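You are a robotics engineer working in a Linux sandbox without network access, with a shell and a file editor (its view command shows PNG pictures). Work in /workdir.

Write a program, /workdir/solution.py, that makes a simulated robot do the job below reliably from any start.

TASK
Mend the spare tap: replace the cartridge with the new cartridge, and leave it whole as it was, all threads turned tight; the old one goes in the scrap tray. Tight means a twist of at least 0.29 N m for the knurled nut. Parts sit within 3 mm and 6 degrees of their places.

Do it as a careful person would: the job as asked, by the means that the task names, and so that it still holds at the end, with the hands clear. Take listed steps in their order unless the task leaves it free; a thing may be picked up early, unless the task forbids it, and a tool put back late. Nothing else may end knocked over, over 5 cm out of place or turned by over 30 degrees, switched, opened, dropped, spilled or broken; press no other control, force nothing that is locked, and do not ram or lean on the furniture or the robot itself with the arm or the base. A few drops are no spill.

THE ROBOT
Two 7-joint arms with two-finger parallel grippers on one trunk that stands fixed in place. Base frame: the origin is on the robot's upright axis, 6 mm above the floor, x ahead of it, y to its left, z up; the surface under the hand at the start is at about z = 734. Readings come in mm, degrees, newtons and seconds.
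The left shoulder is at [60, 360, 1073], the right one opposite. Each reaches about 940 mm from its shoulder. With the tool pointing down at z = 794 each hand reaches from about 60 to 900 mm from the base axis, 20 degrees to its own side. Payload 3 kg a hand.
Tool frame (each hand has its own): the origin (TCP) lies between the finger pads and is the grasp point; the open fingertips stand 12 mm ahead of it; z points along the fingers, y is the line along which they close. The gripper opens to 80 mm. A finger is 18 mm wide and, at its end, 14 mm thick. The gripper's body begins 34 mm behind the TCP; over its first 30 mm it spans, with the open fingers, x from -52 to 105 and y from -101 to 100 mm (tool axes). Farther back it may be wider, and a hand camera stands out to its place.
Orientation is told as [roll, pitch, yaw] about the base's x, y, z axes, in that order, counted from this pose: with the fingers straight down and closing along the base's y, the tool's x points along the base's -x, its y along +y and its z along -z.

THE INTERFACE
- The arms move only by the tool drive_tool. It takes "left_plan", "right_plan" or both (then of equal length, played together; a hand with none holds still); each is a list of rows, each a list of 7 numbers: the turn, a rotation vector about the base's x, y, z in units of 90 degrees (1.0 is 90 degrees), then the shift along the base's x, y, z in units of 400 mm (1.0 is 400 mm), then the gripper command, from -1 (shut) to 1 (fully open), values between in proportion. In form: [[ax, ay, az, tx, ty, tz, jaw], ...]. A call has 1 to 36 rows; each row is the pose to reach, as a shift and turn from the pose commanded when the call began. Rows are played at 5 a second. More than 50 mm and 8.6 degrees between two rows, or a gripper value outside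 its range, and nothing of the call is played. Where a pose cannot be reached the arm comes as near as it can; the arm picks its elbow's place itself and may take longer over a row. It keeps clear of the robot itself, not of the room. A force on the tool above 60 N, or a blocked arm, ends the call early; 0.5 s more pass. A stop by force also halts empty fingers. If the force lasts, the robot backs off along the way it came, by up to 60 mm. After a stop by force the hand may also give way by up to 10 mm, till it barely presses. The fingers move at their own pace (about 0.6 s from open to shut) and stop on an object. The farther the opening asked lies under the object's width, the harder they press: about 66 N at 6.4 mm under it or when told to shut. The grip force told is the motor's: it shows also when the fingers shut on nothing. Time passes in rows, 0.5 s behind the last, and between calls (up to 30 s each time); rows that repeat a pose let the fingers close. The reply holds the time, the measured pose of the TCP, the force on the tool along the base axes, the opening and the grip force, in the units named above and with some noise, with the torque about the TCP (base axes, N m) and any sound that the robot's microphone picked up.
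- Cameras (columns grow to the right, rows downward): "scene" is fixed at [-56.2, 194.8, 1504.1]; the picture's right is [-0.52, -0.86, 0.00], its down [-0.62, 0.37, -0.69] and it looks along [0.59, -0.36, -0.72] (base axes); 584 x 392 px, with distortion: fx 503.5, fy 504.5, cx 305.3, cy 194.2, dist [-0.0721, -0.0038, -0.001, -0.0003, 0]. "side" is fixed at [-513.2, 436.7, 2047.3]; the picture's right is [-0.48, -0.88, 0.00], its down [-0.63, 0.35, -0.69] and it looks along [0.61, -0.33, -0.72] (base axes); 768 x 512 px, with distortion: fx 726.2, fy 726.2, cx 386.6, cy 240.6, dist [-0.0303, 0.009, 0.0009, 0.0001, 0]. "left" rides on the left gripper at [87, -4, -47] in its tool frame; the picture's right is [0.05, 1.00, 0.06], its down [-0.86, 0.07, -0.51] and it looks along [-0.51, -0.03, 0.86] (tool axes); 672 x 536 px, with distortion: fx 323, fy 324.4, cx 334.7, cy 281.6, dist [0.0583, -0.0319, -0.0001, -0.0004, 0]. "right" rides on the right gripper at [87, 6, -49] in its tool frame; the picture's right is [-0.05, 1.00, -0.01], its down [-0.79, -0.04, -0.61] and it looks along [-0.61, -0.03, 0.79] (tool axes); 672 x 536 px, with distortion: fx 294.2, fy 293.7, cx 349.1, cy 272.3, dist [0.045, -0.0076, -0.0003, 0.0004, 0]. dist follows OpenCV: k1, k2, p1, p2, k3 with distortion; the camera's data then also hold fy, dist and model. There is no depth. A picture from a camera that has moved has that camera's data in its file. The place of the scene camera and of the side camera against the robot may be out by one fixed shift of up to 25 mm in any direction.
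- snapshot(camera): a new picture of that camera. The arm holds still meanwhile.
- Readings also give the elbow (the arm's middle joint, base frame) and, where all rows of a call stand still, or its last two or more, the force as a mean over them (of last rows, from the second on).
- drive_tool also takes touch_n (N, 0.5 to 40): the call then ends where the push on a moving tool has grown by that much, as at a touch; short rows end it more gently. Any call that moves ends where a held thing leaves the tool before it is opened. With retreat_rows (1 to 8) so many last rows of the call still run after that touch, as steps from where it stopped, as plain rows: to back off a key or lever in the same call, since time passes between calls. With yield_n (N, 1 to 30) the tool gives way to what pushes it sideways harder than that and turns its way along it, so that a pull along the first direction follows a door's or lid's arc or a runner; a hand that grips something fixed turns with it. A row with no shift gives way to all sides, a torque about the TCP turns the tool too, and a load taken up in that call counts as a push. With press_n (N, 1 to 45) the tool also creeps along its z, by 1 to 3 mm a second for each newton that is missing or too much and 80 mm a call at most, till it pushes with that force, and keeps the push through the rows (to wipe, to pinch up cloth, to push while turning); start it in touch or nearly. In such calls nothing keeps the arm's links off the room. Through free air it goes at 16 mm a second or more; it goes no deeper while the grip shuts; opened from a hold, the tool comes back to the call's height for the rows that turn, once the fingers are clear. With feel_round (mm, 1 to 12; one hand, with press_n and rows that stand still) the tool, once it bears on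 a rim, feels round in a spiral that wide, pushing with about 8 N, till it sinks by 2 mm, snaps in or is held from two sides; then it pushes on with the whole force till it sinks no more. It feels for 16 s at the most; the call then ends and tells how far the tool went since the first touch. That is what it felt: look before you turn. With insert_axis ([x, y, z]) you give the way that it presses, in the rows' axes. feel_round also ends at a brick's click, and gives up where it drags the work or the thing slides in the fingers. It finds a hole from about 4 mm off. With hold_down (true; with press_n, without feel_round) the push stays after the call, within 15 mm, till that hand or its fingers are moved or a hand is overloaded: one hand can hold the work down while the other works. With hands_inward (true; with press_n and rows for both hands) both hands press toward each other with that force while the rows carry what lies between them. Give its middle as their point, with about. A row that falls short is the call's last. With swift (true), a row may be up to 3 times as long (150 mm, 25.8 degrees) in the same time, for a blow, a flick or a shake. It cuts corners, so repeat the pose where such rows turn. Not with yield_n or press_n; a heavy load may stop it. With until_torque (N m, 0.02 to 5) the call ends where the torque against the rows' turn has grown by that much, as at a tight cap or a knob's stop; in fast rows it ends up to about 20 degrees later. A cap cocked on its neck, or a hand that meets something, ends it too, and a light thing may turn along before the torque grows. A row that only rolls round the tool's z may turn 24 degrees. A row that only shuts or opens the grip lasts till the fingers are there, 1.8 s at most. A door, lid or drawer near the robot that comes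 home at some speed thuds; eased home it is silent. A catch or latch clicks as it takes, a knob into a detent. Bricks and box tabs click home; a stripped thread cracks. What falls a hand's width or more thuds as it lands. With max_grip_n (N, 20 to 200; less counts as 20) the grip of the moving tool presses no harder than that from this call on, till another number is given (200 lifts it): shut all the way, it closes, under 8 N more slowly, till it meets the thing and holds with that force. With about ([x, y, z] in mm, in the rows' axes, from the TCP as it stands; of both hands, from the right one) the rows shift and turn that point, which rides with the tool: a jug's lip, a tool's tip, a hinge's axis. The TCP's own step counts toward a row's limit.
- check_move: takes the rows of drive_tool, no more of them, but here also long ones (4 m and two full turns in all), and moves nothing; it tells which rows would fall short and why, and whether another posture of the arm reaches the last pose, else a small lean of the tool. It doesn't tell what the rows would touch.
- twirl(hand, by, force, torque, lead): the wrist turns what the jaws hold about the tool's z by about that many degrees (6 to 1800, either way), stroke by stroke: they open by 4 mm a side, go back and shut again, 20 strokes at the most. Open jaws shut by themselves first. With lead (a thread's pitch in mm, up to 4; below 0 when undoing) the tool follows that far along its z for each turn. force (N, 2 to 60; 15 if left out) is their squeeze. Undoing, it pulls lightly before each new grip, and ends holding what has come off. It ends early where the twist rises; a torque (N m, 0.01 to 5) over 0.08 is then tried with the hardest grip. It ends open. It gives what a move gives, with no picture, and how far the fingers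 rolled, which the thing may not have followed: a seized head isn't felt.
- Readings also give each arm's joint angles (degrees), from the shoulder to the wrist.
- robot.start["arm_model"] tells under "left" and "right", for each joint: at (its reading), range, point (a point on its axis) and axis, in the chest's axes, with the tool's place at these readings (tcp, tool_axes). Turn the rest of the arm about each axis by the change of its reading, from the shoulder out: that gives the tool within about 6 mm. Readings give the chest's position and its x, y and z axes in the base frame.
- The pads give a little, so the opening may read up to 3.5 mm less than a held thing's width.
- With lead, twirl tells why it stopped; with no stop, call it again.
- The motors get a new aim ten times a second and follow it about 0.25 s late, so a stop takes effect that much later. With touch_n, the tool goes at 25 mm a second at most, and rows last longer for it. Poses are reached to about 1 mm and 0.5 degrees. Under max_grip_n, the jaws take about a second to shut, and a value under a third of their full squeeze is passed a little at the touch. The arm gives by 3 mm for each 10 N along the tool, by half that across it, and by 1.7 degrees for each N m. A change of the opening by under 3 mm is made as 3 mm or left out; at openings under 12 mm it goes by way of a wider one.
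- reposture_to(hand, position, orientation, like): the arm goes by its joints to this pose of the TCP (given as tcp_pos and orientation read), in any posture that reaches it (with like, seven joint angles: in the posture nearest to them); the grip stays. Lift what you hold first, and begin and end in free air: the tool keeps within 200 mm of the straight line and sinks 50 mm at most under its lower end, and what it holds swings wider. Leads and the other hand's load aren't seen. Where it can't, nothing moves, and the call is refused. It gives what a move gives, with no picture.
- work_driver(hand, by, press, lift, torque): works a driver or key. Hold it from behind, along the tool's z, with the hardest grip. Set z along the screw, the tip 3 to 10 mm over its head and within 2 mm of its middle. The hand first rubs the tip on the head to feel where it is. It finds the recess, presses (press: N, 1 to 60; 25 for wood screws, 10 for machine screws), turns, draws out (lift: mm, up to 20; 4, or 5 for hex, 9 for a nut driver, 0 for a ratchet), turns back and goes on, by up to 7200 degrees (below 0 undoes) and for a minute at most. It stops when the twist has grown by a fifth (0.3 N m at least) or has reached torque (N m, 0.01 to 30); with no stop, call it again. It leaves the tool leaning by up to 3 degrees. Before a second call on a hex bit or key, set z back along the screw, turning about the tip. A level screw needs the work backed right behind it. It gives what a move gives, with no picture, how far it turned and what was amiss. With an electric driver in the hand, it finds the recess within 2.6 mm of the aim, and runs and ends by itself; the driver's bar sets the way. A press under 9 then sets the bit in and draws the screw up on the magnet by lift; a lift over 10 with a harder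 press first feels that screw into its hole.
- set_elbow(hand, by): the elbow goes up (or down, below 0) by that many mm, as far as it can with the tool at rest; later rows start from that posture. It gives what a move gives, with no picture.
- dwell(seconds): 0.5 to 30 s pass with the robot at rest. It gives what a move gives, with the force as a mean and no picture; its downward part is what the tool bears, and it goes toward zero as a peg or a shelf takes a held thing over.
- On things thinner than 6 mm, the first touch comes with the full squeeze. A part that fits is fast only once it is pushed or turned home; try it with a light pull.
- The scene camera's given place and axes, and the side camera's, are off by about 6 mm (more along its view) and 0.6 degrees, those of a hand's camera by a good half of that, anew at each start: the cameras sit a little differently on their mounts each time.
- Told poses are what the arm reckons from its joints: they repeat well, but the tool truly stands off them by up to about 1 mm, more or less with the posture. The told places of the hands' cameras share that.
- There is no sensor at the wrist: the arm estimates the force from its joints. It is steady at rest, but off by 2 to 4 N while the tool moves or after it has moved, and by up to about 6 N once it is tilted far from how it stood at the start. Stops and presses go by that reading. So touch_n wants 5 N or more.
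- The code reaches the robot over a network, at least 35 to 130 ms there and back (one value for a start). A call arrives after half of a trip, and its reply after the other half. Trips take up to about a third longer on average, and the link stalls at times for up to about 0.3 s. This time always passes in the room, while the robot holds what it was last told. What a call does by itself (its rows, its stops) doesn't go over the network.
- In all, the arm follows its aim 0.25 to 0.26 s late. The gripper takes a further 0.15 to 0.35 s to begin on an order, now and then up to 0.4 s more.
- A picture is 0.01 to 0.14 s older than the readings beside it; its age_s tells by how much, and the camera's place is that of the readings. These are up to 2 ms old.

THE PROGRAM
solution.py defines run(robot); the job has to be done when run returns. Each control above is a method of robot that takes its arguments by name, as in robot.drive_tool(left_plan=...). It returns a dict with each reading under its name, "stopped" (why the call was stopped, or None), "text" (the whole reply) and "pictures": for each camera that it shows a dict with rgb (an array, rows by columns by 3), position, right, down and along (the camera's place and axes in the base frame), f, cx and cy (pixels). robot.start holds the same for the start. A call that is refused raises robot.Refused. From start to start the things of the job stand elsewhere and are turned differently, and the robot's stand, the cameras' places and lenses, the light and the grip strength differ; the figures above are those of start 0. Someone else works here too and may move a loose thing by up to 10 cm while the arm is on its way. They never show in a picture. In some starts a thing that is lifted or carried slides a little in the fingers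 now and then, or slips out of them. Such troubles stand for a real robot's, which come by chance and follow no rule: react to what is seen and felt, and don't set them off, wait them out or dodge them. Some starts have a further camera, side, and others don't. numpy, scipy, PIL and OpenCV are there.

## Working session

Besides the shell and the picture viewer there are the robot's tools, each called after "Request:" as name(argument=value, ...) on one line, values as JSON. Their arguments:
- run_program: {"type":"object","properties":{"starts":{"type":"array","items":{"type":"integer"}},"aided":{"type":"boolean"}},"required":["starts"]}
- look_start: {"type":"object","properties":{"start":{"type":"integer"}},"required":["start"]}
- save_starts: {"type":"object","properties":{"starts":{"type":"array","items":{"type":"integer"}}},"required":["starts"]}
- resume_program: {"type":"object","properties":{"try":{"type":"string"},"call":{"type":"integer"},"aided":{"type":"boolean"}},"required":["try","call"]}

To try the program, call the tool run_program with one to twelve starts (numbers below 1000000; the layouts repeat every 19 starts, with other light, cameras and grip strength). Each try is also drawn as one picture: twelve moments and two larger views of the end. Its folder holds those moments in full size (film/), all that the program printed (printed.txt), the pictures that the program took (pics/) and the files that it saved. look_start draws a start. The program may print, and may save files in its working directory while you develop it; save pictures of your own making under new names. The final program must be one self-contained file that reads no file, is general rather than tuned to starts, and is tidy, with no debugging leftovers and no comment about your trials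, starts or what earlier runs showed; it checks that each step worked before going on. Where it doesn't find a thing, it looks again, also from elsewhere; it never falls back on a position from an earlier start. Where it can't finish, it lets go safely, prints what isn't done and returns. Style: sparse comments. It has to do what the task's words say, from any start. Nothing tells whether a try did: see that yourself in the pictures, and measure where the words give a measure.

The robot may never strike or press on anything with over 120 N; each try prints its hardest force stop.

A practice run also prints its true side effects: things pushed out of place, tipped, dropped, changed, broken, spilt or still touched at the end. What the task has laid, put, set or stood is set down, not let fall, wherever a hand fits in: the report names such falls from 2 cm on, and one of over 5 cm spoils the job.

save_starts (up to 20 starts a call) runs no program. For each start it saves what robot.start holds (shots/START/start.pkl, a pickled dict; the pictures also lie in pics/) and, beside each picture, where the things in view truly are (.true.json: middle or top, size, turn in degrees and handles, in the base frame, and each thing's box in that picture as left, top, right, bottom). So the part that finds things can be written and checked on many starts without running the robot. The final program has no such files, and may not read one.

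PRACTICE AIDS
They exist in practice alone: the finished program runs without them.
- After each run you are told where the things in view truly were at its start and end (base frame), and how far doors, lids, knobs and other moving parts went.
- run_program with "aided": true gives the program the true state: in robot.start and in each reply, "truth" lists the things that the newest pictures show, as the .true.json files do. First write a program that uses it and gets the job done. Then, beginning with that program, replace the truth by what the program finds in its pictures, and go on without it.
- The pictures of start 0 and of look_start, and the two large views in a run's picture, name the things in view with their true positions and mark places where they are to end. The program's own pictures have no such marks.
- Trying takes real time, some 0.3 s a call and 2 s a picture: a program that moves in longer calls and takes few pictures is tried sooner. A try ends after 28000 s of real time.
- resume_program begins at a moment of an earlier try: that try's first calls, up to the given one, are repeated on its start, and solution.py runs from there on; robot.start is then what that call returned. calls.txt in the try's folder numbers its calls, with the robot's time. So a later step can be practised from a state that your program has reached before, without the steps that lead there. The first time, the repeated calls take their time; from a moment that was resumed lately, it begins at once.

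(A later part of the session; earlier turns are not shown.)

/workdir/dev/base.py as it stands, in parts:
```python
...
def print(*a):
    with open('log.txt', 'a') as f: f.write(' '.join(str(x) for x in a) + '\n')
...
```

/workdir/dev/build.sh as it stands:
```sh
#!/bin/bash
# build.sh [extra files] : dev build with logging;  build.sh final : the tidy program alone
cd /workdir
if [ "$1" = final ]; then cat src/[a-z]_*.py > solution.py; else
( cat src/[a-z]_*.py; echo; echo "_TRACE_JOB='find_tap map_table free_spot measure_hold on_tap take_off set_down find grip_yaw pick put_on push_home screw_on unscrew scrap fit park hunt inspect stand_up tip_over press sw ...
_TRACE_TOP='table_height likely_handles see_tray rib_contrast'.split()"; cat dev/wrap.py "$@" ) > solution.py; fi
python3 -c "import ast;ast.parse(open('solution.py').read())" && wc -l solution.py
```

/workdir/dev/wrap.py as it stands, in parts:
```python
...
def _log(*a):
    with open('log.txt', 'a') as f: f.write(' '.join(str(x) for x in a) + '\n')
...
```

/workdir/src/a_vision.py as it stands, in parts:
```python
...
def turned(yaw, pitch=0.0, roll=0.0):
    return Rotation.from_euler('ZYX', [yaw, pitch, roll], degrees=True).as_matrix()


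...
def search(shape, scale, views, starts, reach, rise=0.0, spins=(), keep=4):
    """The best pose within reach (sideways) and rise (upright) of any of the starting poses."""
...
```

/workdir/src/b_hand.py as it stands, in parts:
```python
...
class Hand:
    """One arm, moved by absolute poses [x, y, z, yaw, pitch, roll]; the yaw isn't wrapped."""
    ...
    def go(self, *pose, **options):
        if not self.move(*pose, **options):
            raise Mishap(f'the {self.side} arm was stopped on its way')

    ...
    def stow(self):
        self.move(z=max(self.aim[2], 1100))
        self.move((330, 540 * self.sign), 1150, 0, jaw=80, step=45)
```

```bash
cd /workdir && cat dev/x.py; grep -E " screw_on " runs/013_start11/log.txt | cut -c1-170 | head -50; ls runs/013_start11 | head -80 | tr '\n' ' '
```

```text
def _run(robot):
    h = Hand(robot, 'left'); h.jaw = 0
    z = h.aim[2]
    for f in (30, 38, 45, 45):
        h.move(hold=8, press_n=f); print(h.reply['text'].split('\n')[0][:200], h.read('wrist_force'), h.pos, h.heard('snap'))
    print(h.reply['text'])
    h.move(hold=2); print(h.read('wrist_force'), h.pos)
    for d in (3, 6, 9):
        h.move(z=z-d, step=2, hold=2); print(h.read('wrist_force'), h.pos, h.heard('snap'), h.reply['stopped'])
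249 l screw_on t=413.2 p=[499.4,-34.1,845.9] o=[0.0,-0.1,31.5] F=[-2.1,0.6,5.7] Tz=0.08 w=45.2 g=67
250 l screw_on t=418.0 p=[499.0,-34.5,845.2] o=[-0.1,-0.1,-131.4] F=[-1.9,3.1,6.5] Tz=0.18 w=45.2 g=67 nut:[499, -34, 833] y-167 t0
251 l screw_on t=420.6 p=[498.9,-34.1,844.9] o=[-0.1,-0.1,150.9] F=[-0.7,2.2,7.9] Tz=0.14 w=45.2 g=67 nut:[499, -34, 833] y115 t0
252 l screw_on t=421.3 p=[498.9,-34.1,844.9] o=[-0.1,-0.1,150.9] F=[1.0,0.6,2.8] Tz=0.15 w=45.2 g=67
253 l screw_on t=422.9 p=[498.9,-34.1,844.8] o=[-0.1,-0.1,150.9] F=[1.2,1.3,2.8] Tz=0.12 w=59.2 g=0
254 l screw_on t=427.7 p=[499.2,-34.2,844.8] o=[0.0,-0.1,-41.0] F=[-0.9,-0.1,2.1] Tz=0.11 w=59.2 g=0
255 l screw_on t=430.2 p=[498.9,-34.2,844.9] o=[0.0,0.0,31.2] F=[-0.3,0.5,0.7] Tz=-0.06 w=59.2 g=0
257 l screw_on t=437.0 p=[499.4,-34.1,843.9] o=[0.1,-0.1,-137.2] F=[2.0,-2.4,1.8] Tz=-0.01 w=44.8 g=67 nut:[499, -34, 832] y-53 t0
258 l screw_on t=439.4 p=[499.4,-34.3,843.6] o=[0.1,-0.1,150.7] F=[1.4,-1.5,0.5] Tz=0.01 w=44.8 g=67 nut:[499, -34, 832] y-125 t0
259 l screw_on t=440.2 p=[499.4,-34.3,843.6] o=[0.1,-0.1,150.7] F=[1.5,-1.2,0.4] Tz=-0.03 w=44.8 g=67
260 l screw_on t=441.5 p=[498.4,-33.8,843.9] o=[0.1,-0.1,151.2] F=[0.5,1.3,1.3] Tz=-0.02 w=60.0 g=0
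261 l screw_on t=446.3 p=[499.2,-33.6,843.3] o=[0.0,-0.1,-41.0] F=[-0.5,-1.1,1.0] Tz=0.02 w=60.0 g=0
262 l screw_on t=448.9 p=[498.9,-33.9,843.3] o=[0.2,-0.1,31.0] F=[-1.1,-2.6,0.0] Tz=-0.08 w=60.0 g=0
264 l screw_on t=455.6 p=[499.1,-34.0,842.8] o=[0.1,-0.1,-137.3] F=[0.2,-2.8,2.0] Tz=0.04 w=44.8 g=66 nut:[499, -34, 831] y67 t0
265 l screw_on t=458.0 p=[499.1,-34.2,842.5] o=[0.1,-0.1,150.7] F=[0.8,-2.9,0.8] Tz=0.03 w=44.8 g=66 nut:[499, -34, 831] y-5 t0
266 l screw_on t=458.8 p=[499.1,-34.2,842.5] o=[0.1,-0.1,150.8] F=[0.6,-2.6,0.8] Tz=0.06 w=44.8 g=67
267 l screw_on t=460.6 p=[498.5,-33.7,842.4] o=[0.1,-0.1,151.0] F=[-0.2,-0.8,0.6] Tz=0.04 w=59.6 g=0
268 l screw_on t=465.4 p=[499.0,-34.3,842.4] o=[0.1,-0.1,-40.8] F=[0.8,1.3,-0.4] Tz=0.06 w=59.6 g=0
269 l screw_on t=468.0 p=[498.7,-34.3,842.6] o=[0.3,-0.1,31.2] F=[1.3,1.0,-1.4] Tz=0.05 w=59.6 g=0
271 l screw_on t=474.8 p=[499.2,-33.9,841.6] o=[0.3,-0.1,-137.0] F=[2.4,0.2,2.6] Tz=0.05 w=45.2 g=67 nut:[499, -34, 830] y-173 t0
272 l screw_on t=477.2 p=[499.6,-34.5,841.3] o=[0.3,-0.1,150.9] F=[1.2,0.5,0.1] Tz=0.0 w=45.2 g=67 nut:[499, -34, 830] y115 t0
273 l screw_on t=477.9 p=[499.6,-34.5,841.3] o=[0.3,-0.1,150.9] F=[1.3,0.7,0.1] Tz=-0.01 w=45.2 g=67
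274 l screw_on t=479.5 p=[498.8,-34.0,841.6] o=[0.3,-0.1,150.9] F=[0.6,1.0,0.4] Tz=-0.04 w=59.2 g=0
275 l screw_on t=484.4 p=[498.8,-33.8,841.6] o=[-0.2,-0.1,-41.0] F=[-1.9,1.0,1.0] Tz=0.02 w=59.2 g=0
276 l screw_on t=487.0 p=[499.2,-33.5,841.6] o=[0.1,-0.2,31.2] F=[-1.0,-0.2,-0.2] Tz=0.16 w=59.2 g=0
278 l screw_on t=493.7 p=[499.1,-34.2,840.8] o=[0.1,-0.2,-137.0] F=[-0.7,-1.2,0.6] Tz=0.02 w=45.2 g=67 nut:[499, -34, 829] y-54 t0
279 l screw_on t=496.1 p=[499.0,-34.0,840.5] o=[0.1,-0.2,150.9] F=[-0.8,-2.4,3.1] Tz=0.04 w=45.2 g=67 nut:[499, -34, 829] y-126 t0
280 l screw_on t=496.9 p=[499.0,-34.0,840.5] o=[0.1,-0.2,150.9] F=[-0.5,-2.2,3.0] Tz=0.02 w=45.2 g=67
281 l screw_on t=498.3 p=[499.1,-34.0,840.5] o=[0.1,-0.2,150.9] F=[-0.3,-2.1,3.0] Tz=0.07 w=59.2 g=0
282 l screw_on t=503.0 p=[499.4,-33.7,840.6] o=[0.1,-0.2,-40.9] F=[-0.6,0.7,1.4] Tz=0.0 w=59.2 g=0
283 l screw_on t=505.6 p=[499.0,-33.8,840.8] o=[0.0,-0.3,30.9] F=[-0.7,-1.3,-0.1] Tz=0.1 w=59.2 g=0
285 l screw_on t=509.5 p=[498.3,-34.0,840.6] o=[0.0,-0.3,-11.5] F=[-1.9,-0.4,2.0] Tz=-0.1 w=45.2 g=68 stopped in row 7 (left hand): the torque grew by the amount asked nu
286 l screw_on t=510.7 p=[498.3,-34.0,840.6] o=[0.0,-0.2,-11.9] F=[-4.3,0.2,2.6] Tz=0.27 w=45.2 g=67 nut:[499, -34, 829] y-160 t0
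287 l screw_on t=511.9 p=[498.3,-34.0,840.6] o=[0.0,-0.2,-12.9] F=[-4.0,0.4,1.5] Tz=0.25 w=45.2 g=66 nut:[499, -34, 829] y-161 t0
288 l screw_on t=513.0 p=[498.3,-34.0,840.6] o=[0.0,-0.2,-13.9] F=[-2.7,2.0,1.9] Tz=0.24 w=45.2 g=67 nut:[499, -34, 829] y-162 t0
289 l screw_on t=514.2 p=[498.3,-34.0,840.6] o=[0.0,-0.2,-15.2] F=[-4.0,0.2,0.5] Tz=0.26 w=45.2 g=67 nut:[499, -34, 829] y-163 t0
290 l screw_on t=515.4 p=[498.3,-33.9,840.6] o=[0.0,-0.2,-16.6] F=[-3.6,0.7,1.6] Tz=0.24 w=45.2 g=67 nut:[499, -34, 829] y-164 t0
291 l screw_on t=516.6 p=[498.3,-33.9,840.5] o=[0.0,-0.2,-17.9] F=[-3.2,1.6,1.6] Tz=0.25 w=45.2 g=66 nut:[499, -34, 829] y-166 t0
292 l screw_on t=517.8 p=[498.3,-33.9,840.5] o=[0.0,-0.2,-18.8] F=[-2.6,1.9,1.4] Tz=0.35 w=45.2 g=67 nut:[499, -34, 829] y-167 t0
293 l screw_on t=518.9 p=[498.5,-33.9,840.5] o=[0.0,-0.2,-19.5] F=[-1.7,0.6,1.4] Tz=0.66 w=45.2 g=67
294 l screw_on t=520.1 p=[498.9,-33.9,840.7] o=[0.0,-0.2,-20.8] F=[-1.0,-1.0,0.2] Tz=0.64 w=45.2 g=67
295 l screw_on t=521.3 p=[499.0,-34.0,840.8] o=[0.0,-0.2,-22.2] F=[-2.0,0.3,-1.1] Tz=0.57 w=45.2 g=67
296 l screw_on t=522.5 p=[499.0,-34.0,840.8] o=[0.0,-0.2,-23.2] F=[-0.8,0.1,-0.2] Tz=0.54 w=45.2 g=67
297 l screw_on t=523.6 p=[499.0,-34.0,840.8] o=[0.0,-0.2,-24.7] F=[-0.3,-1.6,-1.3] Tz=0.44 w=45.2 g=68
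298 l screw_on t=524.8 p=[499.0,-34.0,840.8] o=[0.0,-0.2,-26.0] F=[-0.7,-1.3,0.2] Tz=0.45 w=44.8 g=67
299 l screw_on t=526.0 p=[499.0,-34.0,840.8] o=[0.0,-0.2,-27.6] F=[-1.1,0.2,-0.8] Tz=0.21 w=44.8 g=67
300 l screw_on t=527.2 p=[499.0,-34.0,840.8] o=[0.0,-0.2,-28.8] F=[0.4,-0.1,0.7] Tz=0.13 w=44.8 g=67
301 l screw_on t=528.4 p=[499.0,-34.0,840.8] o=[0.0,-0.2,-30.0] F=[0.0,-0.5,0.1] Tz=0.11 w=44.8 g=67
302 l screw_on t=529.5 p=[499.1,-34.0,840.8] o=[0.0,-0.2,-30.6] F=[0.0,-1.9,1.7] Tz=0.38 w=44.8 g=67
303 l screw_on t=530.7 p=[499.1,-34.1,840.8] o=[0.0,-0.2,-31.4] F=[0.4,-0.5,1.2] Tz=0.64 w=44.8 g=67
005_survey.pkl 007_survey.pkl 009_survey.pkl 011_survey.pkl 013_find_tap.pkl 015_find_tap.pkl 017_find_tap.pkl 019_find_tap.pkl 021_find_tap.pkl 023_find_tap.pkl 025_find_tap.pkl 032_look_round.pkl 034_look_round.pkl 036_look_round.pkl 038_look_round.pkl 042_on_tap.pkl 048_measure_hold.pkl 051_measure_hold.pkl 059_on_tap.pkl 067_measure_hold.pkl 070_measure_hold.pkl 078_on_tap.pkl 130_measure_hold.pkl 133_measure_hold.pkl 141_on_tap.pkl 147_measure_hold.pkl 151_measure_hold.pkl 159_on_tap.pkl 167_measure_hold.pkl 169_scrap.pkl 172_scrap.pkl 175_measure_hold.pkl 181_find.pkl 184_find_rib.pkl 186_find_rib.pkl 188_find_rib.pkl 191_pick.pkl 199_measure_hold.pkl 206_on_tap.pkl 209_find.pkl 212_pick.pkl 220_measure_hold.pkl 227_on_tap.pkl 230_find.pkl 233_pick.pkl 243_measure_hold.pkl 310_on_tap.pkl 313_find.pkl 316_pick.pkl 326_measure_hold.pkl 339_on_tap.pkl 342_find.pkl 345_pick.pkl 355_measure_hold.pkl 368_on_tap.pkl calls.txt film film.png log.txt pics printed.txt solution.py state.pk 
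```

```bash
cd /workdir && cat dev/mont.py dev/t/lib.py; python3 dev/mont.py my/m.png 2 0.9 - $(ls runs/013_start11/*look_round.pkl | head -4)
```

```text
#!/usr/bin/env python3
"""mont.py out cols scale [crop l,t,r,b | -] [rot] files..."""
import sys, pickle, numpy as np, cv2
out, cols, sc, crop = sys.argv[1], int(sys.argv[2]), float(sys.argv[3]), sys.argv[4]
fs = sys.argv[5:]
flip = fs[0] == 'rot'
if flip: fs = fs[1:]
ims = []
for f in fs:
    if f.endswith('pkl'):
        d = pickle.load(open(f, 'rb'))
        im = cv2.imdecode(d['png'], 1) if 'png' in d else d['rgb'][..., ::-1]
    else: im = cv2.imread(f)
    if crop != '-':
        l, t, r, b = map(int, crop.split(',')); im = im[t:b, l:r]
    if flip: im = im[::-1, ::-1]
    im = cv2.resize(np.ascontiguousarray(im), None, fx=sc, fy=sc, interpolation=cv2.INTER_CUBIC if sc > 1 else cv2.INTER_AREA)
    cv2.putText(im, '/'.join(f.split('/')[-2:])[:-4][-28:], (3, 12), 0, 0.4, (0, 255, 255), 1)
    ims.append(im)
h = max(i.shape[0] for i in ims); w = max(i.shape[1] for i in ims)
W = np.zeros((h * ((len(ims) + cols - 1) // cols), w * cols, 3), np.uint8)
for i, im in enumerate(ims): W[i // cols * h:i // cols * h + im.shape[0], i % cols * w:i % cols * w + im.shape[1]] = im
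cv2.imwrite(out, W)
import sys, glob, pickle, re, time
exec(open('/workdir/src/a_vision.py').read())
def load(f, mount):
    d = pickle.load(open(f, 'rb')); d['rgb'] = cv2.imdecode(d['png'], 1)[..., ::-1]
    v = View(d, mount); v.d = d; v.name = f
    return v
NAMES={'handle':'mixer handle','dome':'cover dome','nut':'knurled nut','ring':'thrust ring','new':'new cartridge','old':'cartridge'}
def true(v,name,s):
    t=v.d['truth'][NAMES[name]]; off={'handle':33,'new':1.5,'old':1.5}.get(name,0)*s
    return Pose(at(t['centre'],t['foot_top_z'][0])+off*heading(t['yaw']+90),turned(t['yaw']+90))
def draw(v,shape,s,pose,r=60,out=240):
    P,_=shape.outline((v.eye-pose.pos)@pose.rot/s); px=v.project(pose.pos+s*P@pose.rot.T); c=(px.max(0)+px.min(0))/2; r=max(np.ptp(px,axis=0))*.6
    k=out/(2*r); M=np.array([[1/k,0,c[0]-r],[0,1/k,c[1]-r]])
    im=cv2.warpAffine(v.rgb[...,::-1],M,(out,out),flags=cv2.WARP_INVERSE_MAP|cv2.INTER_CUBIC)
    im=cv2.convertScaleAbs(im,alpha=min(3,110/max(im.mean(),1)))
    for p in (px-c+r)*k: cv2.circle(im,(int(round(p[0])),int(round(p[1]))),0,(0,255,0),-1)
    return im[::-1,::-1].copy()
def tile(ims,cols,f):
    ims=ims+[0*ims[0]]*(-len(ims)%cols)
    cv2.imwrite(f,np.vstack([np.hstack(ims[i:i+cols]) for i in range(0,len(ims),cols)]))
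```

View /workdir/my/m.png

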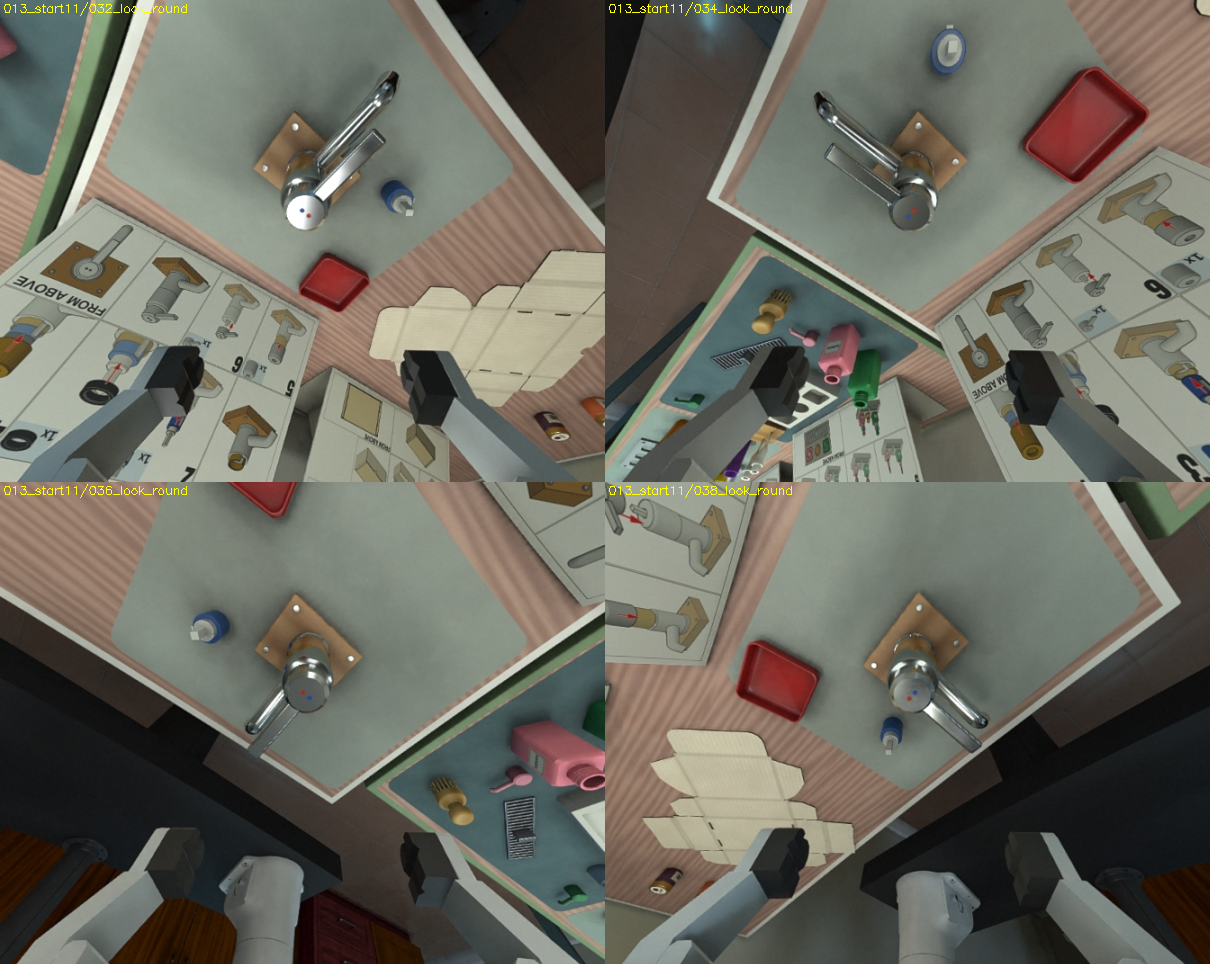

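```bash
cd /workdir && grep -n "until_torque" -A14 dev/a1.py | head -40; for r in runs/012_start*; do echo $r $(grep -A14 "torque grew" $r/log.txt | tail -15 | python3 -c "
import sys,re
for l in sys.stdin:
    o=re.search(r'o=\[([^\]]*)\]',l); t=re.search(r'T=\[([^\]]*)\]',l) or re.search(r'Tz=(\S*)',l); g=re.search(r'g=(\S*)',l)
    if o and t and float(g.group(1))>5: print('%s:%s'%(o.group(1).split(',')[-1].strip(),t.group(1).split(',')[-1].strip()),end=' '); G=g.group(1)
print('g',G)
" 2>/dev/null); done;  grep -E " screw_on " runs/013_start11/log.txt | cut -c1-170 | tail -3
```

```text
111:            if not L.move(z=L.aim[2] - 1, yaw=lo, until_torque=0.6, tag='doup'): break
112-            z1 = L.pos[2]
113-            L.move(jaw=47 * s + 14, hold=2); L.move(z=z1, yaw=hi, hold=1); L.move(jaw=0, hold=3)
114-        for k in range(20):
115-            L.move(yaw=L.aim_yaw - 1.5, hold=2, tag='snug')
116-            if L.twist > 0.9: break
117-        L.move(jaw=66, hold=2); L.move(z=H(160), step=10); L.move(yaw=ty, hold=2); L.look('nut_back')
118-        fetch('cover dome', 'dome', 52, zd, ty)
119-        L.move(z=H(145) + 15 + zd - z0, tag='lift'); held(52); L.move(tap, hold=2, tag='carry'); L.look('dome_held'); held(52)
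120-        L.move(z=H(80) + zd - z0 - 16, step=3, touch_n=40, tag='insert'); L.move(jaw=74, hold=2); L.move(z=H(165), hold=2); L.look('dome_back')
121-        fetch('mixer handle', 'handle', 40, zh, TRUTH['mixer handle']['yaw'] + 90)
122-        L.move(z=H(145) + 15 + zh - z0, tag='lift'); held(40); L.move(tap, yaw=ty, hold=2, tag='carry'); L.look('handle_held'); held(40)
123-        L.move(z=H(129) + zh - z0 - 16, step=3, touch_n=40, tag='insert'); L.move(jaw=64, hold=2); L.move(z=H(162) + 22, hold=2); L.look('handle_back')
124-        L.move(z=H(300))
125-    except SystemExit:
runs/012_start1 -7.3:0.27 -8.5:0.33 -9.6:0.41 -9.7:1.27 g 62
runs/012_start10 -0.8:-0.05 -1.9:0.33 -3.3:0.16 -4.0:0.7 -5.0:0.97 g 49
runs/012_start11 12.1:-0.11 11.6:0.27 11.2:0.88 10.1:1.24 g 65
runs/012_start12 -106.3:-0.37 -106.9:0.16 -108.0:0.37 -108.9:0.78 -109.3:1.33 g 57
runs/012_start13 -175.6:-0.16 -175.7:0.58 -177.2:0.73 -178.7:0.73 179.4:0.5 177.9:0.54 177.1:0.77 176.2:1.22 g 41
runs/012_start2 1.7:-0.23 1.1:0.19 -0.6:0.17 -1.2:0.51 -3.2:0.54 -4.5:0.43 -6.2:0.4 -7.8:0.37 -9.2:0.3 -11.0:0.26 -12.7:0.08 -14.0:0.04 -15.6:0.1 -16.5:0.39 -17.6:0.62 g 33
runs/012_start4 12.1:-0.14 11.9:0.41 11.0:1.02 -2.4:0.14 g 54
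runs/012_start5 26.4:-0.12 25.9:0.36 24.6:0.28 22.7:0.21 21.8:0.51 20.5:0.79 19.2:0.73 17.0:0.55 15.7:0.42 14.2:0.46 13.4:0.75 12.4:1.02 g 59
runs/012_start6 -153.7:-0.12 -154.8:0.24 -156.1:0.31 -157.6:0.24 -157.7:1.15 g 45
runs/012_start7 -117.7:-0.27 -118.2:0.17 -119.4:0.38 -119.4:1.07 g 60
runs/012_start8
runs/012_start9 -154.2:0.07 -154.4:0.71 -154.4:1.71 76.0:0.07 g 31
303 l screw_on t=530.7 p=[499.1,-34.1,840.8] o=[0.0,-0.2,-31.4] F=[0.4,-0.5,1.2] Tz=0.64 w=44.8 g=67
304 l screw_on t=531.9 p=[499.2,-34.1,840.8] o=[0.0,-0.2,-32.1] F=[-1.6,-0.1,0.6] Tz=0.93 w=44.8 g=67
  > screw_on  =  
```

```bash
cd /workdir && grep -h "heard" runs/012_start*/log.txt | sed -E 's/^[0-9]+ +(l|left)? ?([a-z_]+).*(heard[^:]*: [a-z]+).*/\2 \3/' | sort | uniq -c; grep -E "^  |heard" runs/013_start11/log.txt | cut -c1-190 | head -90; grep -E " (put_on|take_off) " runs/013_start11/log.txt | grep -v "^ " | cut -c1-200
```

```text
      1 carry heard: thud
      9 insert heard: snap
      2 l heard: thud
     23 pull heard: pop
  > table_height arr(1373, 3) = 737.17 
  > likely_handles [   ] [550.0, 65.0, 737.2] = [<[495.5, -36.5, 856.0] y0.0 s0.55> <[805.2, -58.9, 844.5] y0.0 s0.15> <[543.9, 183.7, 848.6] y0.0 s0.14> <[780.4, -261.8, 849.6] y0.0 s0.11>]
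  > find_tap  [495.5, -36.5, 856.0] = True <[499.1, -33.9, 731.0] y4.8 s0.00> scale 0.970 mount [ 3.17  1.87  4.12 -0.11 -0.05 -0.03]
  > see_tray [   ] [499.1, -33.9, 731.0] 420 [4.800000190734863, -0.10000000149011612, -0.10000000149011612] = <[603.8, 135.7, 731.0] y13.7 s0.53> 
  > map_table  [   ] =  
  > on_tap  handle = <[499.1, -33.9, 855.7] y4.8 s0.42> dz 0.0
46 l take_off t=81.6 p=[499.5,-33.7,900.8] o=[0.0,0.0,4.8] F=[-1.1,-1.6,-1.6] Tz=-0.15 w=38.8 g=67 heard: pop handle:[468, -36, 899] y5 t0
  > measure_hold  =  handle<[0.4, 0.1, -18.1] y-0.3 s0.42>
  > take_off  handle =  
  > free_spot  handle = [[433.1, -171.9, 731.0] 4.80] 
  > measure_hold  =  handle<[0.4, 0.4, -18.0] y-0.2 s0.38>
  > set_down  731.02 =  
  > park  =  
  > on_tap  dome = <[499.1, -33.9, 808.2] y4.8 s0.50> dz -0.0
65 l take_off t=111.1 p=[498.9,-33.7,872.1] o=[0.0,0.0,4.8] F=[-2.5,1.2,-0.1] Tz=-0.03 w=50.8 g=67 heard: pop dome:[499, -34, 859] y5 t0
  > measure_hold  =  dome<[0.0, 0.1, -36.1] y0.0 s0.54>
  > take_off  dome =  
  > free_spot  dome = [[640.1, 17.1, 731.0] 4.80] 
  > measure_hold  =  dome<[0.0, 0.1, -36.1] y0.0 s0.55>
  > set_down  731.02 =  
  > park  =  
  > on_tap  nut = <[499.1, -33.9, 811.9] y4.8 s0.59> dz 0.9
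  > unscrew  [499.1, -33.9, 811.9] =  
  > measure_hold  =  nut<[0.5, -0.0, -27.3] y0.0 s0.50>
  > take_off  nut =  
  > free_spot  nut = [[523.1, -171.9, 731.0] 4.80] 
  > measure_hold  =  nut<[0.6, 0.2, -27.6] y0.0 s0.64>
  > set_down  731.02 =  
  > park  =  
  > on_tap  ring = <[499.1, -33.9, 834.3] y4.8 s0.44> dz 0.5
  > measure_hold  =  ring<[0.5, 0.0, -14.4] y0.0 s0.57>
  > take_off  ring =  
  > free_spot  ring = [[361.1, 80.1, 731.0] 4.80] 
  > measure_hold  =  ring<[0.3, 0.1, -14.0] y0.0 s0.63>
  > set_down  731.02 =  
  > park  =  
  > on_tap  old cartridge = <[499.1, -33.9, 796.3] y4.8 s0.35> dz -0.2
  > measure_hold  =  old cartridge<[0.2, 0.2, -62.0] y-0.6 s0.33>
  > take_off  old cartridge =  
  > see_tray [] [603.8, 135.7, 731.0] 200 [4.800000190734863, -0.10000000149011612, -0.10000000149011612] = <[604.0, 137.0, 731.0] y13.6 s0.62> 
  > see_tray [] [604.0, 137.0, 731.0] 200 [4.800000190734863, -0.10000000149011612, -0.10000000149011612] = <[604.8, 134.8, 731.0] y13.7 s0.53> 
  > measure_hold  =  old cartridge<[-0.6, 0.2, -61.8] y0.1 s0.28>
  > set_down  734.52 =  
  > scrap  =  
  > rib_contrast  <[437.4, 75.6, 731.0] y143.7 s0.56> 0.97 [4.800000190734863, -0.10000000149011612, -0.10000000149011612] = -0.16 
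  > rib_contrast  <[437.4, 76.1, 731.0] y-126.3 s0.56> 0.97 [4.800000190734863, -0.10000000149011612, -0.10000000149011612] = -0.14 
  > rib_contrast  <[436.7, 75.6, 731.0] y-36.3 s0.57> 0.97 [4.800000190734863, -0.10000000149011612, -0.10000000149011612] = 0.87 
  > find  new cartridge = <[437.1, 75.6, 731.0] y-36.3 s0.00> 
  > grip_yaw  new cartridge <[437.1, 75.6, 731.0] y-36.3 s0.00> = -36.26 
  > pick  new cartridge =  
  > measure_hold  =  new cartridge<[1.0, 0.1, -64.4] y-0.2 s0.40>
  > put_on  =  
  > on_tap  new cartridge = <[499.1, -33.9, 796.0] y4.8 s0.41> dz -0.5
  > fit  new cartridge =  
  > find  ring = <[360.2, 80.1, 731.0] y4.9 s0.59> 
  > grip_yaw  ring <[360.2, 80.1, 731.0] y4.9 s0.59> = 4.90 
  > pick  ring =  
  > measure_hold  =  ring<[-0.0, 0.4, -13.0] y0.0 s0.59>
  > put_on  =  
  > on_tap  ring = <[499.1, -33.9, 833.1] y4.8 s0.40> dz -0.8
  > fit  ring =  
  > find  nut = <[523.1, -171.9, 731.0] y4.5 s0.66> 
  > grip_yaw  nut <[523.1, -171.9, 731.0] y4.5 s0.66> = 4.50 
  > pick  nut =  
  > measure_hold  =  nut<[0.2, -0.1, -30.3] y0.0 s0.67>
  > put_on  =  
  > screw_on  =  
  > on_tap  nut = <[499.1, -33.9, 811.2] y4.8 s0.58> dz 0.3
  > fit  nut =  
  > find  dome = <[640.1, 16.3, 731.0] y4.8 s0.38> 
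  > grip_yaw  dome <[640.1, 16.3, 731.0] y4.8 s0.38> = 4.80 
  > pick  dome =  
  > measure_hold  =  dome<[-0.2, 0.0, -36.3] y0.0 s0.50>
329 l put_on t=564.6 p=[499.4,-34.3,844.3] o=[-0.1,-0.2,4.6] F=[-0.8,-0.6,3.0] Tz=0.16 w=50.8 g=67 heard: snap stopped in row 26 (left hand): TOUCH dome:[499, -34, 831] y5 t0
  > put_on  =  
  > push_home  = False 
  > on_tap  dome = <[499.1, -33.9, 808.1] y4.8 s0.48> dz -0.2
  > fit  dome =  
  > find  handle = <[433.0, -172.3, 731.0] y5.2 s0.38> 
  > grip_yaw  handle <[433.0, -172.3, 731.0] y5.2 s0.38> = 5.17 
  > pick  handle =  
  > measure_hold  =  handle<[-0.1, 0.3, -17.9] y-0.6 s0.41>
  > put_on  =  
  > push_home  = False 
  > on_tap  handle = <[499.1, -33.9, 856.7] y4.8 s0.44> dz 1.1
  > fit  handle =  
39 l take_off t=69.8 p=[499.4,-34.1,947.6] o=[-0.3,-0.1,-58.2] F=[1.3,0.3,2.5] Tz=0.16 w=60.8 g=0
40 l take_off t=72.2 p=[499.3,-34.2,915.8] o=[0.0,0.0,4.9] F=[0.6,0.3,2.1] Tz=0.11 w=60.8 g=0
46 l take_off t=81.6 p=[499.5,-33.7,900.8] o=[0.0,0.0,4.8] F=[-1.1,-1.6,-1.6] Tz=-0.15 w=38.8 g=67 heard: pop handle:[468, -36, 899] y5 t0
47 l take_off t=82.6 p=[499.7,-33.8,902.6] o=[0.0,0.0,4.8] F=[-0.2,-2.1,-1.5] Tz=-0.14 w=38.8 g=67 handle:[467, -36, 901] y4 t0
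55 l take_off t=97.0 p=[432.3,-171.8,915.1] o=[0.0,0.0,4.8] F=[0.5,-1.4,0.3] Tz=-0.09 w=60.8 g=0
56 l take_off t=98.5 p=[498.8,-33.5,915.7] o=[-0.1,0.0,4.8] F=[-0.5,-1.8,0.9] Tz=0.02 w=72.8 g=0
65 l take_off t=111.1 p=[498.9,-33.7,872.1] o=[0.0,0.0,4.8] F=[-2.5,1.2,-0.1] Tz=-0.03 w=50.8 g=67 heard: pop dome:[499, -34, 859] y5 t0
66 l take_off t=112.7 p=[498.7,-33.2,920.3] o=[0.0,0.0,4.8] F=[-1.9,-0.3,-0.9] Tz=-0.05 w=51.2 g=67 dome:[499, -33, 908] y5 t0
74 l take_off t=126.8 p=[639.9,17.8,915.1] o=[0.0,0.0,4.8] F=[0.2,0.3,0.8] Tz=-0.01 w=72.8 g=0
75 l take_off t=128.4 p=[498.6,-34.0,916.1] o=[0.0,-0.1,4.8] F=[-1.0,-0.3,0.7] Tz=-0.04 w=68.0 g=0
128 l take_off t=236.3 p=[498.9,-33.7,872.9] o=[0.1,0.0,-88.9] F=[-1.3,-0.9,-2.7] Tz=-0.19 w=45.6 g=67 nut:[499, -34, 863] y-124 t0
129 l take_off t=237.7 p=[499.9,-33.8,914.4] o=[0.1,0.0,-88.9] F=[-0.9,-0.8,-2.2] Tz=-0.19 w=45.6 g=68 nut:[500, -34, 905] y-124 t0
137 l take_off t=252.5 p=[522.7,-171.5,916.0] o=[0.1,0.0,4.9] F=[-0.4,0.0,-0.3] Tz=0.0 w=67.6 g=0
138 l take_off t=254.1 p=[498.9,-33.5,915.8] o=[0.0,0.0,4.9] F=[-0.8,-0.5,1.6] Tz=0.02 w=54.8 g=0
145 l take_off t=266.1 p=[499.1,-33.7,875.4] o=[0.1,0.0,4.9] F=[-0.7,-1.9,-1.5] Tz=-0.18 w=32.4 g=26 ring:[499, -34, 866] y5 t0
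146 l take_off t=267.3 p=[498.9,-33.9,898.8] o=[0.0,0.0,4.9] F=[-2.3,0.5,-0.2] Tz=-0.24 w=32.4 g=26 ring:[499, -34, 889] y5 t0
155 l take_off t=283.5 p=[360.7,80.5,916.6] o=[0.0,0.0,4.9] F=[-1.2,-0.6,-1.1] Tz=-0.06 w=54.4 g=0
156 l take_off t=285.3 p=[498.8,-33.4,915.5] o=[0.3,0.1,5.0] F=[-1.1,-0.7,1.0] Tz=0.02 w=30.4 g=0
165 l take_off t=297.6 p=[499.2,-34.9,887.8] o=[-0.5,-0.2,4.5] F=[-1.7,-0.8,-0.3] Tz=-0.18 w=8.4 g=67 old:[498, -35, 861] y4 t1
166 l take_off t=299.4 p=[498.9,-34.7,948.4] o=[-0.5,-0.1,4.5] F=[-0.9,-2.9,1.7] Tz=-0.09 w=8.4 g=67 old:[498, -35, 922] y5 t1
196 l put_on t=342.5 p=[436.5,75.6,949.3] o=[-0.1,0.0,-36.1] F=[-0.8,0.3,-2.8] Tz=-0.09 w=8.4 g=66 new:[436, 76, 923] y-36 t0
197 l put_on t=344.2 p=[498.3,-34.8,948.5] o=[0.0,0.3,4.9] F=[-1.6,1.3,-1.5] Tz=0.03 w=8.4 g=67 new:[498, -35, 922] y5 t0
198 l put_on t=345.6 p=[498.1,-34.4,895.4] o=[-0.1,0.2,4.7] F=[0.1,-1.4,3.6] Tz=0.16 w=8.4 g=66 new:[497, -35, 869] y5 t0
200 l put_on t=346.9 p=[498.1,-34.5,890.8] o=[-0.1,0.2,5.3] F=[1.1,0.7,0.5] Tz=0.12 w=8.4 g=67 new:[497, -35, 864] y5 t0
201 l put_on t=347.7 p=[498.1,-34.4,890.5] o=[-0.1,0.3,5.3] F=[1.1,0.7,0.6] Tz=0.1 w=8.4 g=67
202 l put_on t=350.9 p=[498.3,-34.3,860.1] o=[-0.1,-0.1,5.4] F=[-4.0,0.8,18.5] Tz=0.21 w=8.4 g=67 new:[498, -35, 834] y5 t0
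217 l put_on t=371.4 p=[360.1,79.4,898.7] o=[0.2,0.3,5.0] F=[-0.3,0.3,-1.5] Tz=-0.16 w=32.4 g=26 ring:[360, 79, 890] y5 t1
218 l put_on t=373.8 p=[498.6,-34.3,899.0] o=[0.1,0.2,5.0] F=[-0.9,-1.1,0.8] Tz=0.01 w=32.4 g=27 ring:[498, -34, 890] y5 t0
219 l put_on t=374.8 p=[498.6,-34.1,896.7] o=[0.1,0.2,5.0] F=[-0.6,0.0,0.9] Tz=0.1 w=32.4 g=26 ring:[498, -34, 888] y5 t0
221 l put_on t=376.1 p=[499.1,-34.5,890.3] o=[0.1,0.3,5.0] F=[-1.3,1.0,-0.5] Tz=0.07 w=32.4 g=26 ring:[499, -35, 881] y5 t0
222 l put_on t=376.8 p=[499.2,-34.5,890.4] o=[0.1,0.2,5.0] F=[-1.4,1.0,-0.5] Tz=0.07 w=32.4 g=26 ring:[499, -35, 882] y5 t0
223 l put_on t=380.8 p=[499.3,-34.6,846.1] o=[0.1,0.2,5.1] F=[-0.4,0.9,0.3] Tz=0.04 w=32.4 g=26 stopped in row 17 (left hand): TOUCH new:[498, -35, 834] y6 t0 ring:[499, -35, 838] y5 t0
240 l put_on t=400.2 p=[523.5,-171.8,914.1] o=[0.2,0.3,4.5] F=[-1.2,-2.1,-0.7] Tz=-0.1 w=45.2 g=67 nut:[523, -172, 902] y-31 t0
241 l put_on t=402.2 p=[499.2,-33.5,914.7] o=[0.2,0.3,31.0] F=[-1.6,-1.1,-1.0] Tz=-0.02 w=45.2 g=68 nut:[499, -34, 902] y-4 t0
242 l put_on t=403.2 p=[498.8,-34.4,913.3] o=[0.3,0.3,30.9] F=[1.1,-0.1,1.0] Tz=0.03 w=45.2 g=67 nut:[498, -35, 901] y-4 t0
244 l put_on t=404.5 p=[499.5,-33.7,906.7] o=[0.3,0.3,30.9] F=[-0.6,0.1,1.7] Tz=0.08 w=45.2 g=67 nut:[499, -34, 894] y-4 t0
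245 l put_on t=405.5 p=[498.7,-34.6,907.8] o=[-0.2,0.1,30.9] F=[-1.8,-1.4,0.3] Tz=-0.01 w=45.2 g=66 nut:[499, -35, 895] y-4 t0
246 l put_on t=406.4 p=[498.8,-34.3,907.8] o=[-0.1,0.1,31.4] F=[-1.2,-0.2,-0.1] Tz=-0.04 w=45.2 g=67
247 l put_on t=407.2 p=[498.8,-34.3,907.8] o=[-0.1,0.1,31.4] F=[-1.1,-0.2,-0.1] Tz=-0.03 w=45.2 g=67
248 l put_on t=412.4 p=[499.4,-34.1,845.9] o=[-0.1,0.1,31.4] F=[-0.5,-0.6,0.7] Tz=0.09 w=45.2 g=67 stopped in row 23 (left hand): TOUCH nut:[499, -34, 834] y-4 t0
323 l put_on t=553.9 p=[640.3,17.2,922.0] o=[-0.1,-0.2,4.6] F=[0.8,-1.0,-0.1] Tz=-0.14 w=50.8 g=67 dome:[640, 17, 909] y5 t0
324 l put_on t=555.9 p=[499.2,-34.4,921.8] o=[-0.1,-0.2,4.6] F=[-0.6,-1.4,0.5] Tz=0.0 w=50.8 g=67 dome:[499, -34, 909] y5 t0
325 l put_on t=556.8 p=[499.6,-34.3,919.9] o=[-0.1,-0.2,4.6] F=[-0.2,0.9,1.7] Tz=0.1 w=50.8 g=67 dome:[499, -34, 907] y5 t0
327 l put_on t=558.1 p=[499.6,-34.4,914.4] o=[-0.1,-0.2,4.6] F=[-1.3,-0.2,3.2] Tz=0.17 w=50.8 g=67 dome:[499, -34, 902] y5 t0
328 l put_on t=558.9 p=[499.6,-34.4,914.3] o=[-0.1,-0.2,4.6] F=[-1.3,-0.1,3.2] Tz=0.18 w=50.8 g=67
329 l put_on t=564.6 p=[499.4,-34.3,844.3] o=[-0.1,-0.2,4.6] F=[-0.8,-0.6,3.0] Tz=0.16 w=50.8 g=67 heard: snap stopped in row 26 (left hand): TOUCH dome:[499, -34, 831] y5 t0
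352 l put_on t=592.2 p=[432.7,-173.0,903.1] o=[0.4,-0.1,5.1] F=[-1.6,-0.1,0.4] Tz=-0.09 w=38.8 g=67 handle:[401, -176, 902] y4 t0
353 l put_on t=594.2 p=[498.7,-34.2,903.5] o=[0.3,-0.2,5.1] F=[-1.9,-1.7,-0.1] Tz=0.04 w=38.8 g=67 handle:[467, -37, 902] y4 t0
354 l put_on t=595.2 p=[499.3,-34.3,901.6] o=[0.3,-0.2,5.1] F=[-1.0,0.0,0.5] Tz=0.08 w=38.8 g=67 handle:[467, -37, 900] y4 t0
356 l put_on t=596.4 p=[499.1,-34.3,896.0] o=[0.3,-0.2,5.6] F=[1.1,0.3,1.6] Tz=0.15 w=38.8 g=67 handle:[467, -37, 894] y5 t0
357 l put_on t=597.2 p=[499.1,-34.3,896.1] o=[0.3,-0.2,5.6] F=[1.1,0.3,1.6] Tz=0.14 w=38.8 g=66
358 l put_on t=599.9 p=[499.3,-34.3,874.5] o=[0.3,-0.2,5.6] F=[-0.4,1.2,1.8] Tz=0.04 w=38.8 g=67 stopped in row 10 (left hand): TOUCH handle:[467, -37, 873] y5 t0
```

```bash
cd /workdir && R=runs/013_start11; python3 dev/mont.py my/m.png 4 0.5 - $R/159_on_tap.pkl $R/175_measure_hold.pkl $R/206_on_tap.pkl $R/209_find.pkl $R/230_find.pkl $R/313_find.pkl $R/342_find.pkl $R/355_measure_hold.pkl
```

```text
(no output)
```

View /workdir/my/m.png

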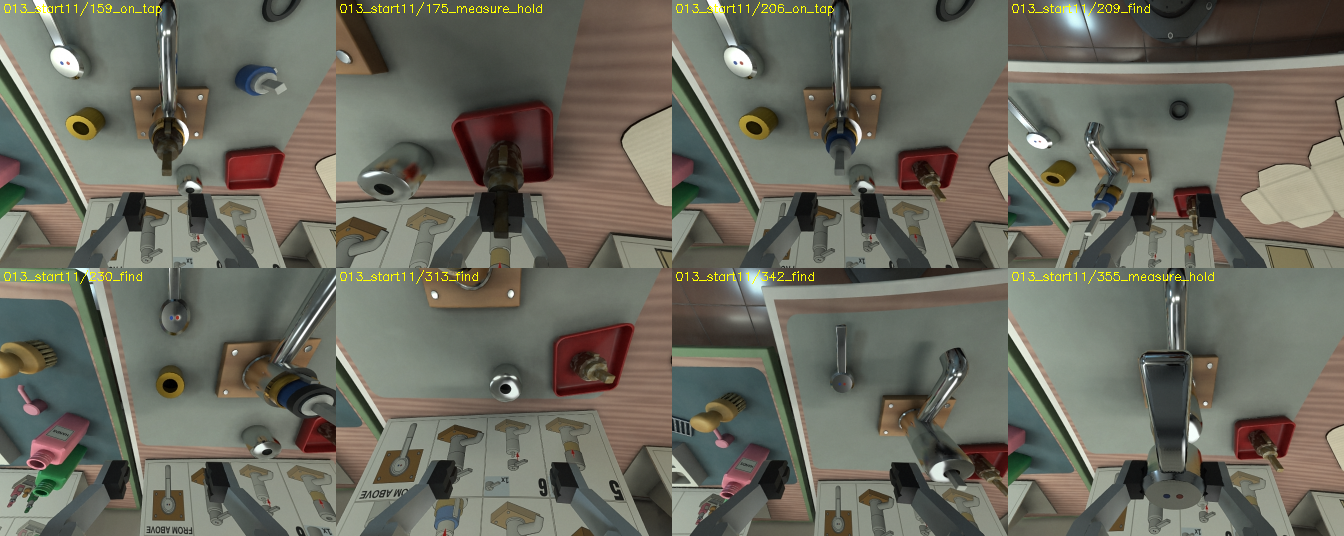

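```bash
cd /workdir && cat > dev/x.py <<'EOF'
def _run(robot):
    h = Hand(robot, 'left'); o = Hand(robot, 'right'); o.stow()
    h.go((500, 0), 950, 0)
    def chk(goal):
        start = h.aim; rows = []
        for pose in np.linspace(start, goal, 5)[1:]:
            spin = Rotation.from_matrix(turned(*pose[3:]) @ turned(*start[3:]).T).as_rotvec(degrees=True)
            rows.append(np.r_[spin / 90, (pose - start)[:3] / 400, 1].tolist())
        return robot.check_move(left_plan=rows)
    r = chk(np.array([500, 0, 760, 0, 50, 0.])); print(r.keys(), r['text'], r['stopped'])
    r = chk(np.array([500, 0, 760, 100, 0, 0.])); print(r['text'], r['stopped'])
    r = chk(np.array([900, 0, 760, 0, 0, 0.])); print(r['text'], r['stopped'])
    r = chk(np.array([500, 0, 760, -220, 0, 0.])); print(r['text'], r['stopped'])
    for xy in ((400, 100), (500, -100), (650, 100), (620, -120)):
        for pitch in (55, -45):
            for yaw in range(-240, 90, 30):
                _log(xy, pitch, yaw, chk(np.array([*xy, 760, yaw, pitch, 0.]))['text'].replace('\n', ' | '))
    h.go(z=960); print(h.reply['time'])
EOF
dev/build.sh dev/x.py
```

```text
1088 solution.py
```

Request:
run_program(starts=[0], aided=true)

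```text
start 0: the program ran to its end; ended at 18 s after 96 calls; force stops 0; side effects: none; picture: runs/015_start0/film.png
truly, at the start (base frame, mm): new cartridge middle [444.0, 90.0, 773.0], turned 89.0 degrees; cover dome middle [448.0, -40.0, 838.0], turned -83.0 degrees; mixer handle middle [415.0, -44.0, 879.0], turned -83.0 degrees; scrap top [496.0, -176.0, 738.0], turned -88.0 degrees; spare tap leaflet middle [698.0, 37.0, 867.0], turned -65.0 degrees; palm brush middle [410.0, -367.0, 769.0], turned -88.0 degrees; scrap tray middle [496.0, -176.0, 746.0], turned -88.0 degrees; pink soap bottle middle [646.0, -334.0, 783.0], turned -78.0 degrees; pink pump head middle [542.0, -385.0, 745.0], turned -64.0 degrees; green soap bottle middle [613.0, -425.0, 783.0], turned -81.0 degrees; cream gift box right lid wing middle [494.0, 356.0, 736.0], turned to 0.0 degrees (shut 90.0, open 0.0); cream gift box right back ear middle [410.0, 334.0, 736.0], turned to 0.0 degrees (shut 90.0, open 0.0); drip grid middle [461.0, -584.0, 746.0], turned -55.0 degrees
truly, at the end (base frame, mm): new cartridge middle [444.0, 90.0, 773.0], turned 89.0 degrees; cover dome middle [448.0, -40.0, 838.0], turned -83.0 degrees; mixer handle middle [415.0, -44.0, 879.0], turned -83.0 degrees; scrap top [496.0, -176.0, 738.0], turned -88.0 degrees; spare tap leaflet middle [698.0, 37.0, 867.0], turned -65.0 degrees; scrap tray middle [496.0, -176.0, 746.0], turned -88.0 degrees; cream gift box right inner wall middle [335.0, 253.0, 736.0], turned to 0.0 degrees (shut 90.0, open 0.0); cream gift box right wall top middle [331.0, 284.0, 736.0], turned to 0.0 degrees (shut 90.0, open 0.0); pink soap bottle middle [646.0, -334.0, 783.0], turned -78.0 degrees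; cream gift box right back ear middle [410.0, 334.0, 736.0], turned to 0.0 degrees (shut 90.0, open 0.0); cream gift box right lid wing middle [494.0, 356.0, 736.0], turned to 0.0 degrees (shut 90.0, open 0.0); cream gift box right outer wall middle [327.0, 317.0, 736.0], turned to -0.0 degrees (shut 90.0, open 0.0); palm brush middle [410.0, -367.0, 769.0], turned -88.0 degrees; drip grid middle [461.0, -584.0, 746.0], turned -55.0 degrees; pink pump head middle [542.0, -385.0, 745.0], turned -64.0 degrees
truly, parts that move: cream gift box right lid wing turns from 90 (shut) to 0 (open) degrees: 0 at the start, 0 to 0 on the way, 0 at the end; cream gift box right back ear turns from 90 (shut) to 0 (open) degrees: 0 at the start, 0 to 0 on the way, 0 at the end; cream gift box right inner wall turns from 90 (shut) to 0 (open) degrees: 0 at the start, 0 to 0 on the way, 0 at the end; cream gift box right wall top turns from 90 (shut) to 0 (open) degrees: 0 at the start, 0 to 0 on the way, 0 at the end; cream gift box right outer wall turns from 90 (shut) to 0 (open) degrees: -0 at the start, -0 to -0 on the way, -0 at the end
dict_keys(['stopped', 'text', 'every row is in reach', 'truth', 'pictures']) every row is in reach None
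every row is in reach None
left hand would fall short: row 3, 4 (row 3: the arm is stretched; short by 21.0 mm and 0.0 degrees; no clear posture reaches the last pose from here) None
left hand would fall short: row 4 (row 4: joint 7 at its end (1 is at the shoulder); short by 2.0 mm and 15.0 degrees; another posture of the arm reaches the last pose) None
18.4
calls 96 t 18.4 cpu 0
```

```bash
cd /workdir && grep "^(" runs/015_start0/log.txt | grep -v "every row" | sed 's/left hand would fall short: //; s/(1 is at the shoulder)//; s/reaches the last pose//' | cut -c1-150
```

```text
(400, 100) 55 -210 row 4 (row 4: joint 5 at its end ; short by 7.0 mm and 28.0 degrees; no clear posture  from here; it does with the tool turned by [
(400, 100) -45 -210 row 4 (row 4: joint 2, 7 at its end ; short by 4.0 mm and 21.0 degrees; another posture of the arm )
(500, -100) 55 -60 row 4 (row 4: the arm is stretched; short by 33.0 mm and 13.0 degrees; no clear posture  from here; it does with the tool turned by
(500, -100) 55 -30 row 4 (row 4: the arm is stretched; short by 27.0 mm and 8.0 degrees; no clear posture  from here; it does with the tool turned by 
(500, -100) -45 -240 row 4 (row 4: joint 2, 7 at its end ; short by 6.0 mm and 26.0 degrees; no clear posture  from here; it does with the tool turned
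(500, -100) -45 -210 row 4 (row 4: joint 2, 7 at its end ; short by 9.0 mm and 52.0 degrees; no clear posture  from here; it does with the tool turned
(650, 100) 55 -60 row 4 (row 4: the arm is stretched; short by 28.0 mm and 9.0 degrees; no clear posture  from here; it does with the tool turned by [
(650, 100) 55 -30 row 4 (row 4: the arm is stretched; short by 44.0 mm and 11.0 degrees; no clear posture  from here; it does with the tool turned by 
(650, 100) 55 0 row 4 (row 4: the arm is stretched; short by 31.0 mm and 7.0 degrees; no clear posture  from here; it does with the tool turned by [0.
(650, 100) -45 -240 row 4 (row 4: joint 2, 7 at its end ; short by 3.0 mm and 9.0 degrees; another posture of the arm )
(650, 100) -45 -210 row 4 (row 4: joint 2, 7 at its end ; short by 8.0 mm and 35.0 degrees; no clear posture  from here; it does with the tool turned 
(650, 100) -45 -180 row 4 (row 4: the arm is stretched; short by 3.0 mm and 1.0 degrees; no clear posture  from here; it does with the tool turned by 
(620, -120) 55 -120 row 4 (row 4: the arm is stretched; short by 44.0 mm and 22.0 degrees; no clear posture  from here; it does with the tool turned b
(620, -120) 55 -90 row 3, 4 (row 3: the arm is stretched; short by 27.0 mm and 12.0 degrees; no clear posture  from here)
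(620, -120) 55 -60 row 3, 4 (row 3: the arm is stretched; short by 32.0 mm and 10.0 degrees; no clear posture  from here)
(620, -120) 55 -30 row 3, 4 (row 3: the arm is stretched; short by 27.0 mm and 7.0 degrees; no clear posture  from here)
(620, -120) 55 0 row 3, 4 (row 3: the arm is stretched; short by 10.0 mm and 2.0 degrees; no clear posture  from here)
(620, -120) 55 30 row 4 (row 4: the arm is stretched; short by 31.0 mm and 8.0 degrees; no clear posture  from here; it does with the tool turned by [
(620, -120) -45 -240 row 4 (row 4: the arm is stretched; short by 13.0 mm and 58.0 degrees; no clear posture  from here)
(620, -120) -45 -210 row 4 (row 4: the arm is stretched; short by 19.0 mm and 91.0 degrees; no clear posture  from here)
(620, -120) -45 -180 row 4 (row 4: the arm is stretched; short by 31.0 mm and 22.0 degrees; no clear posture  from here)
(620, -120) -45 -150 row 4 (row 4: the arm is stretched; short by 4.0 mm and 2.0 degrees; no clear posture  from here; it does with the tool turned by
```

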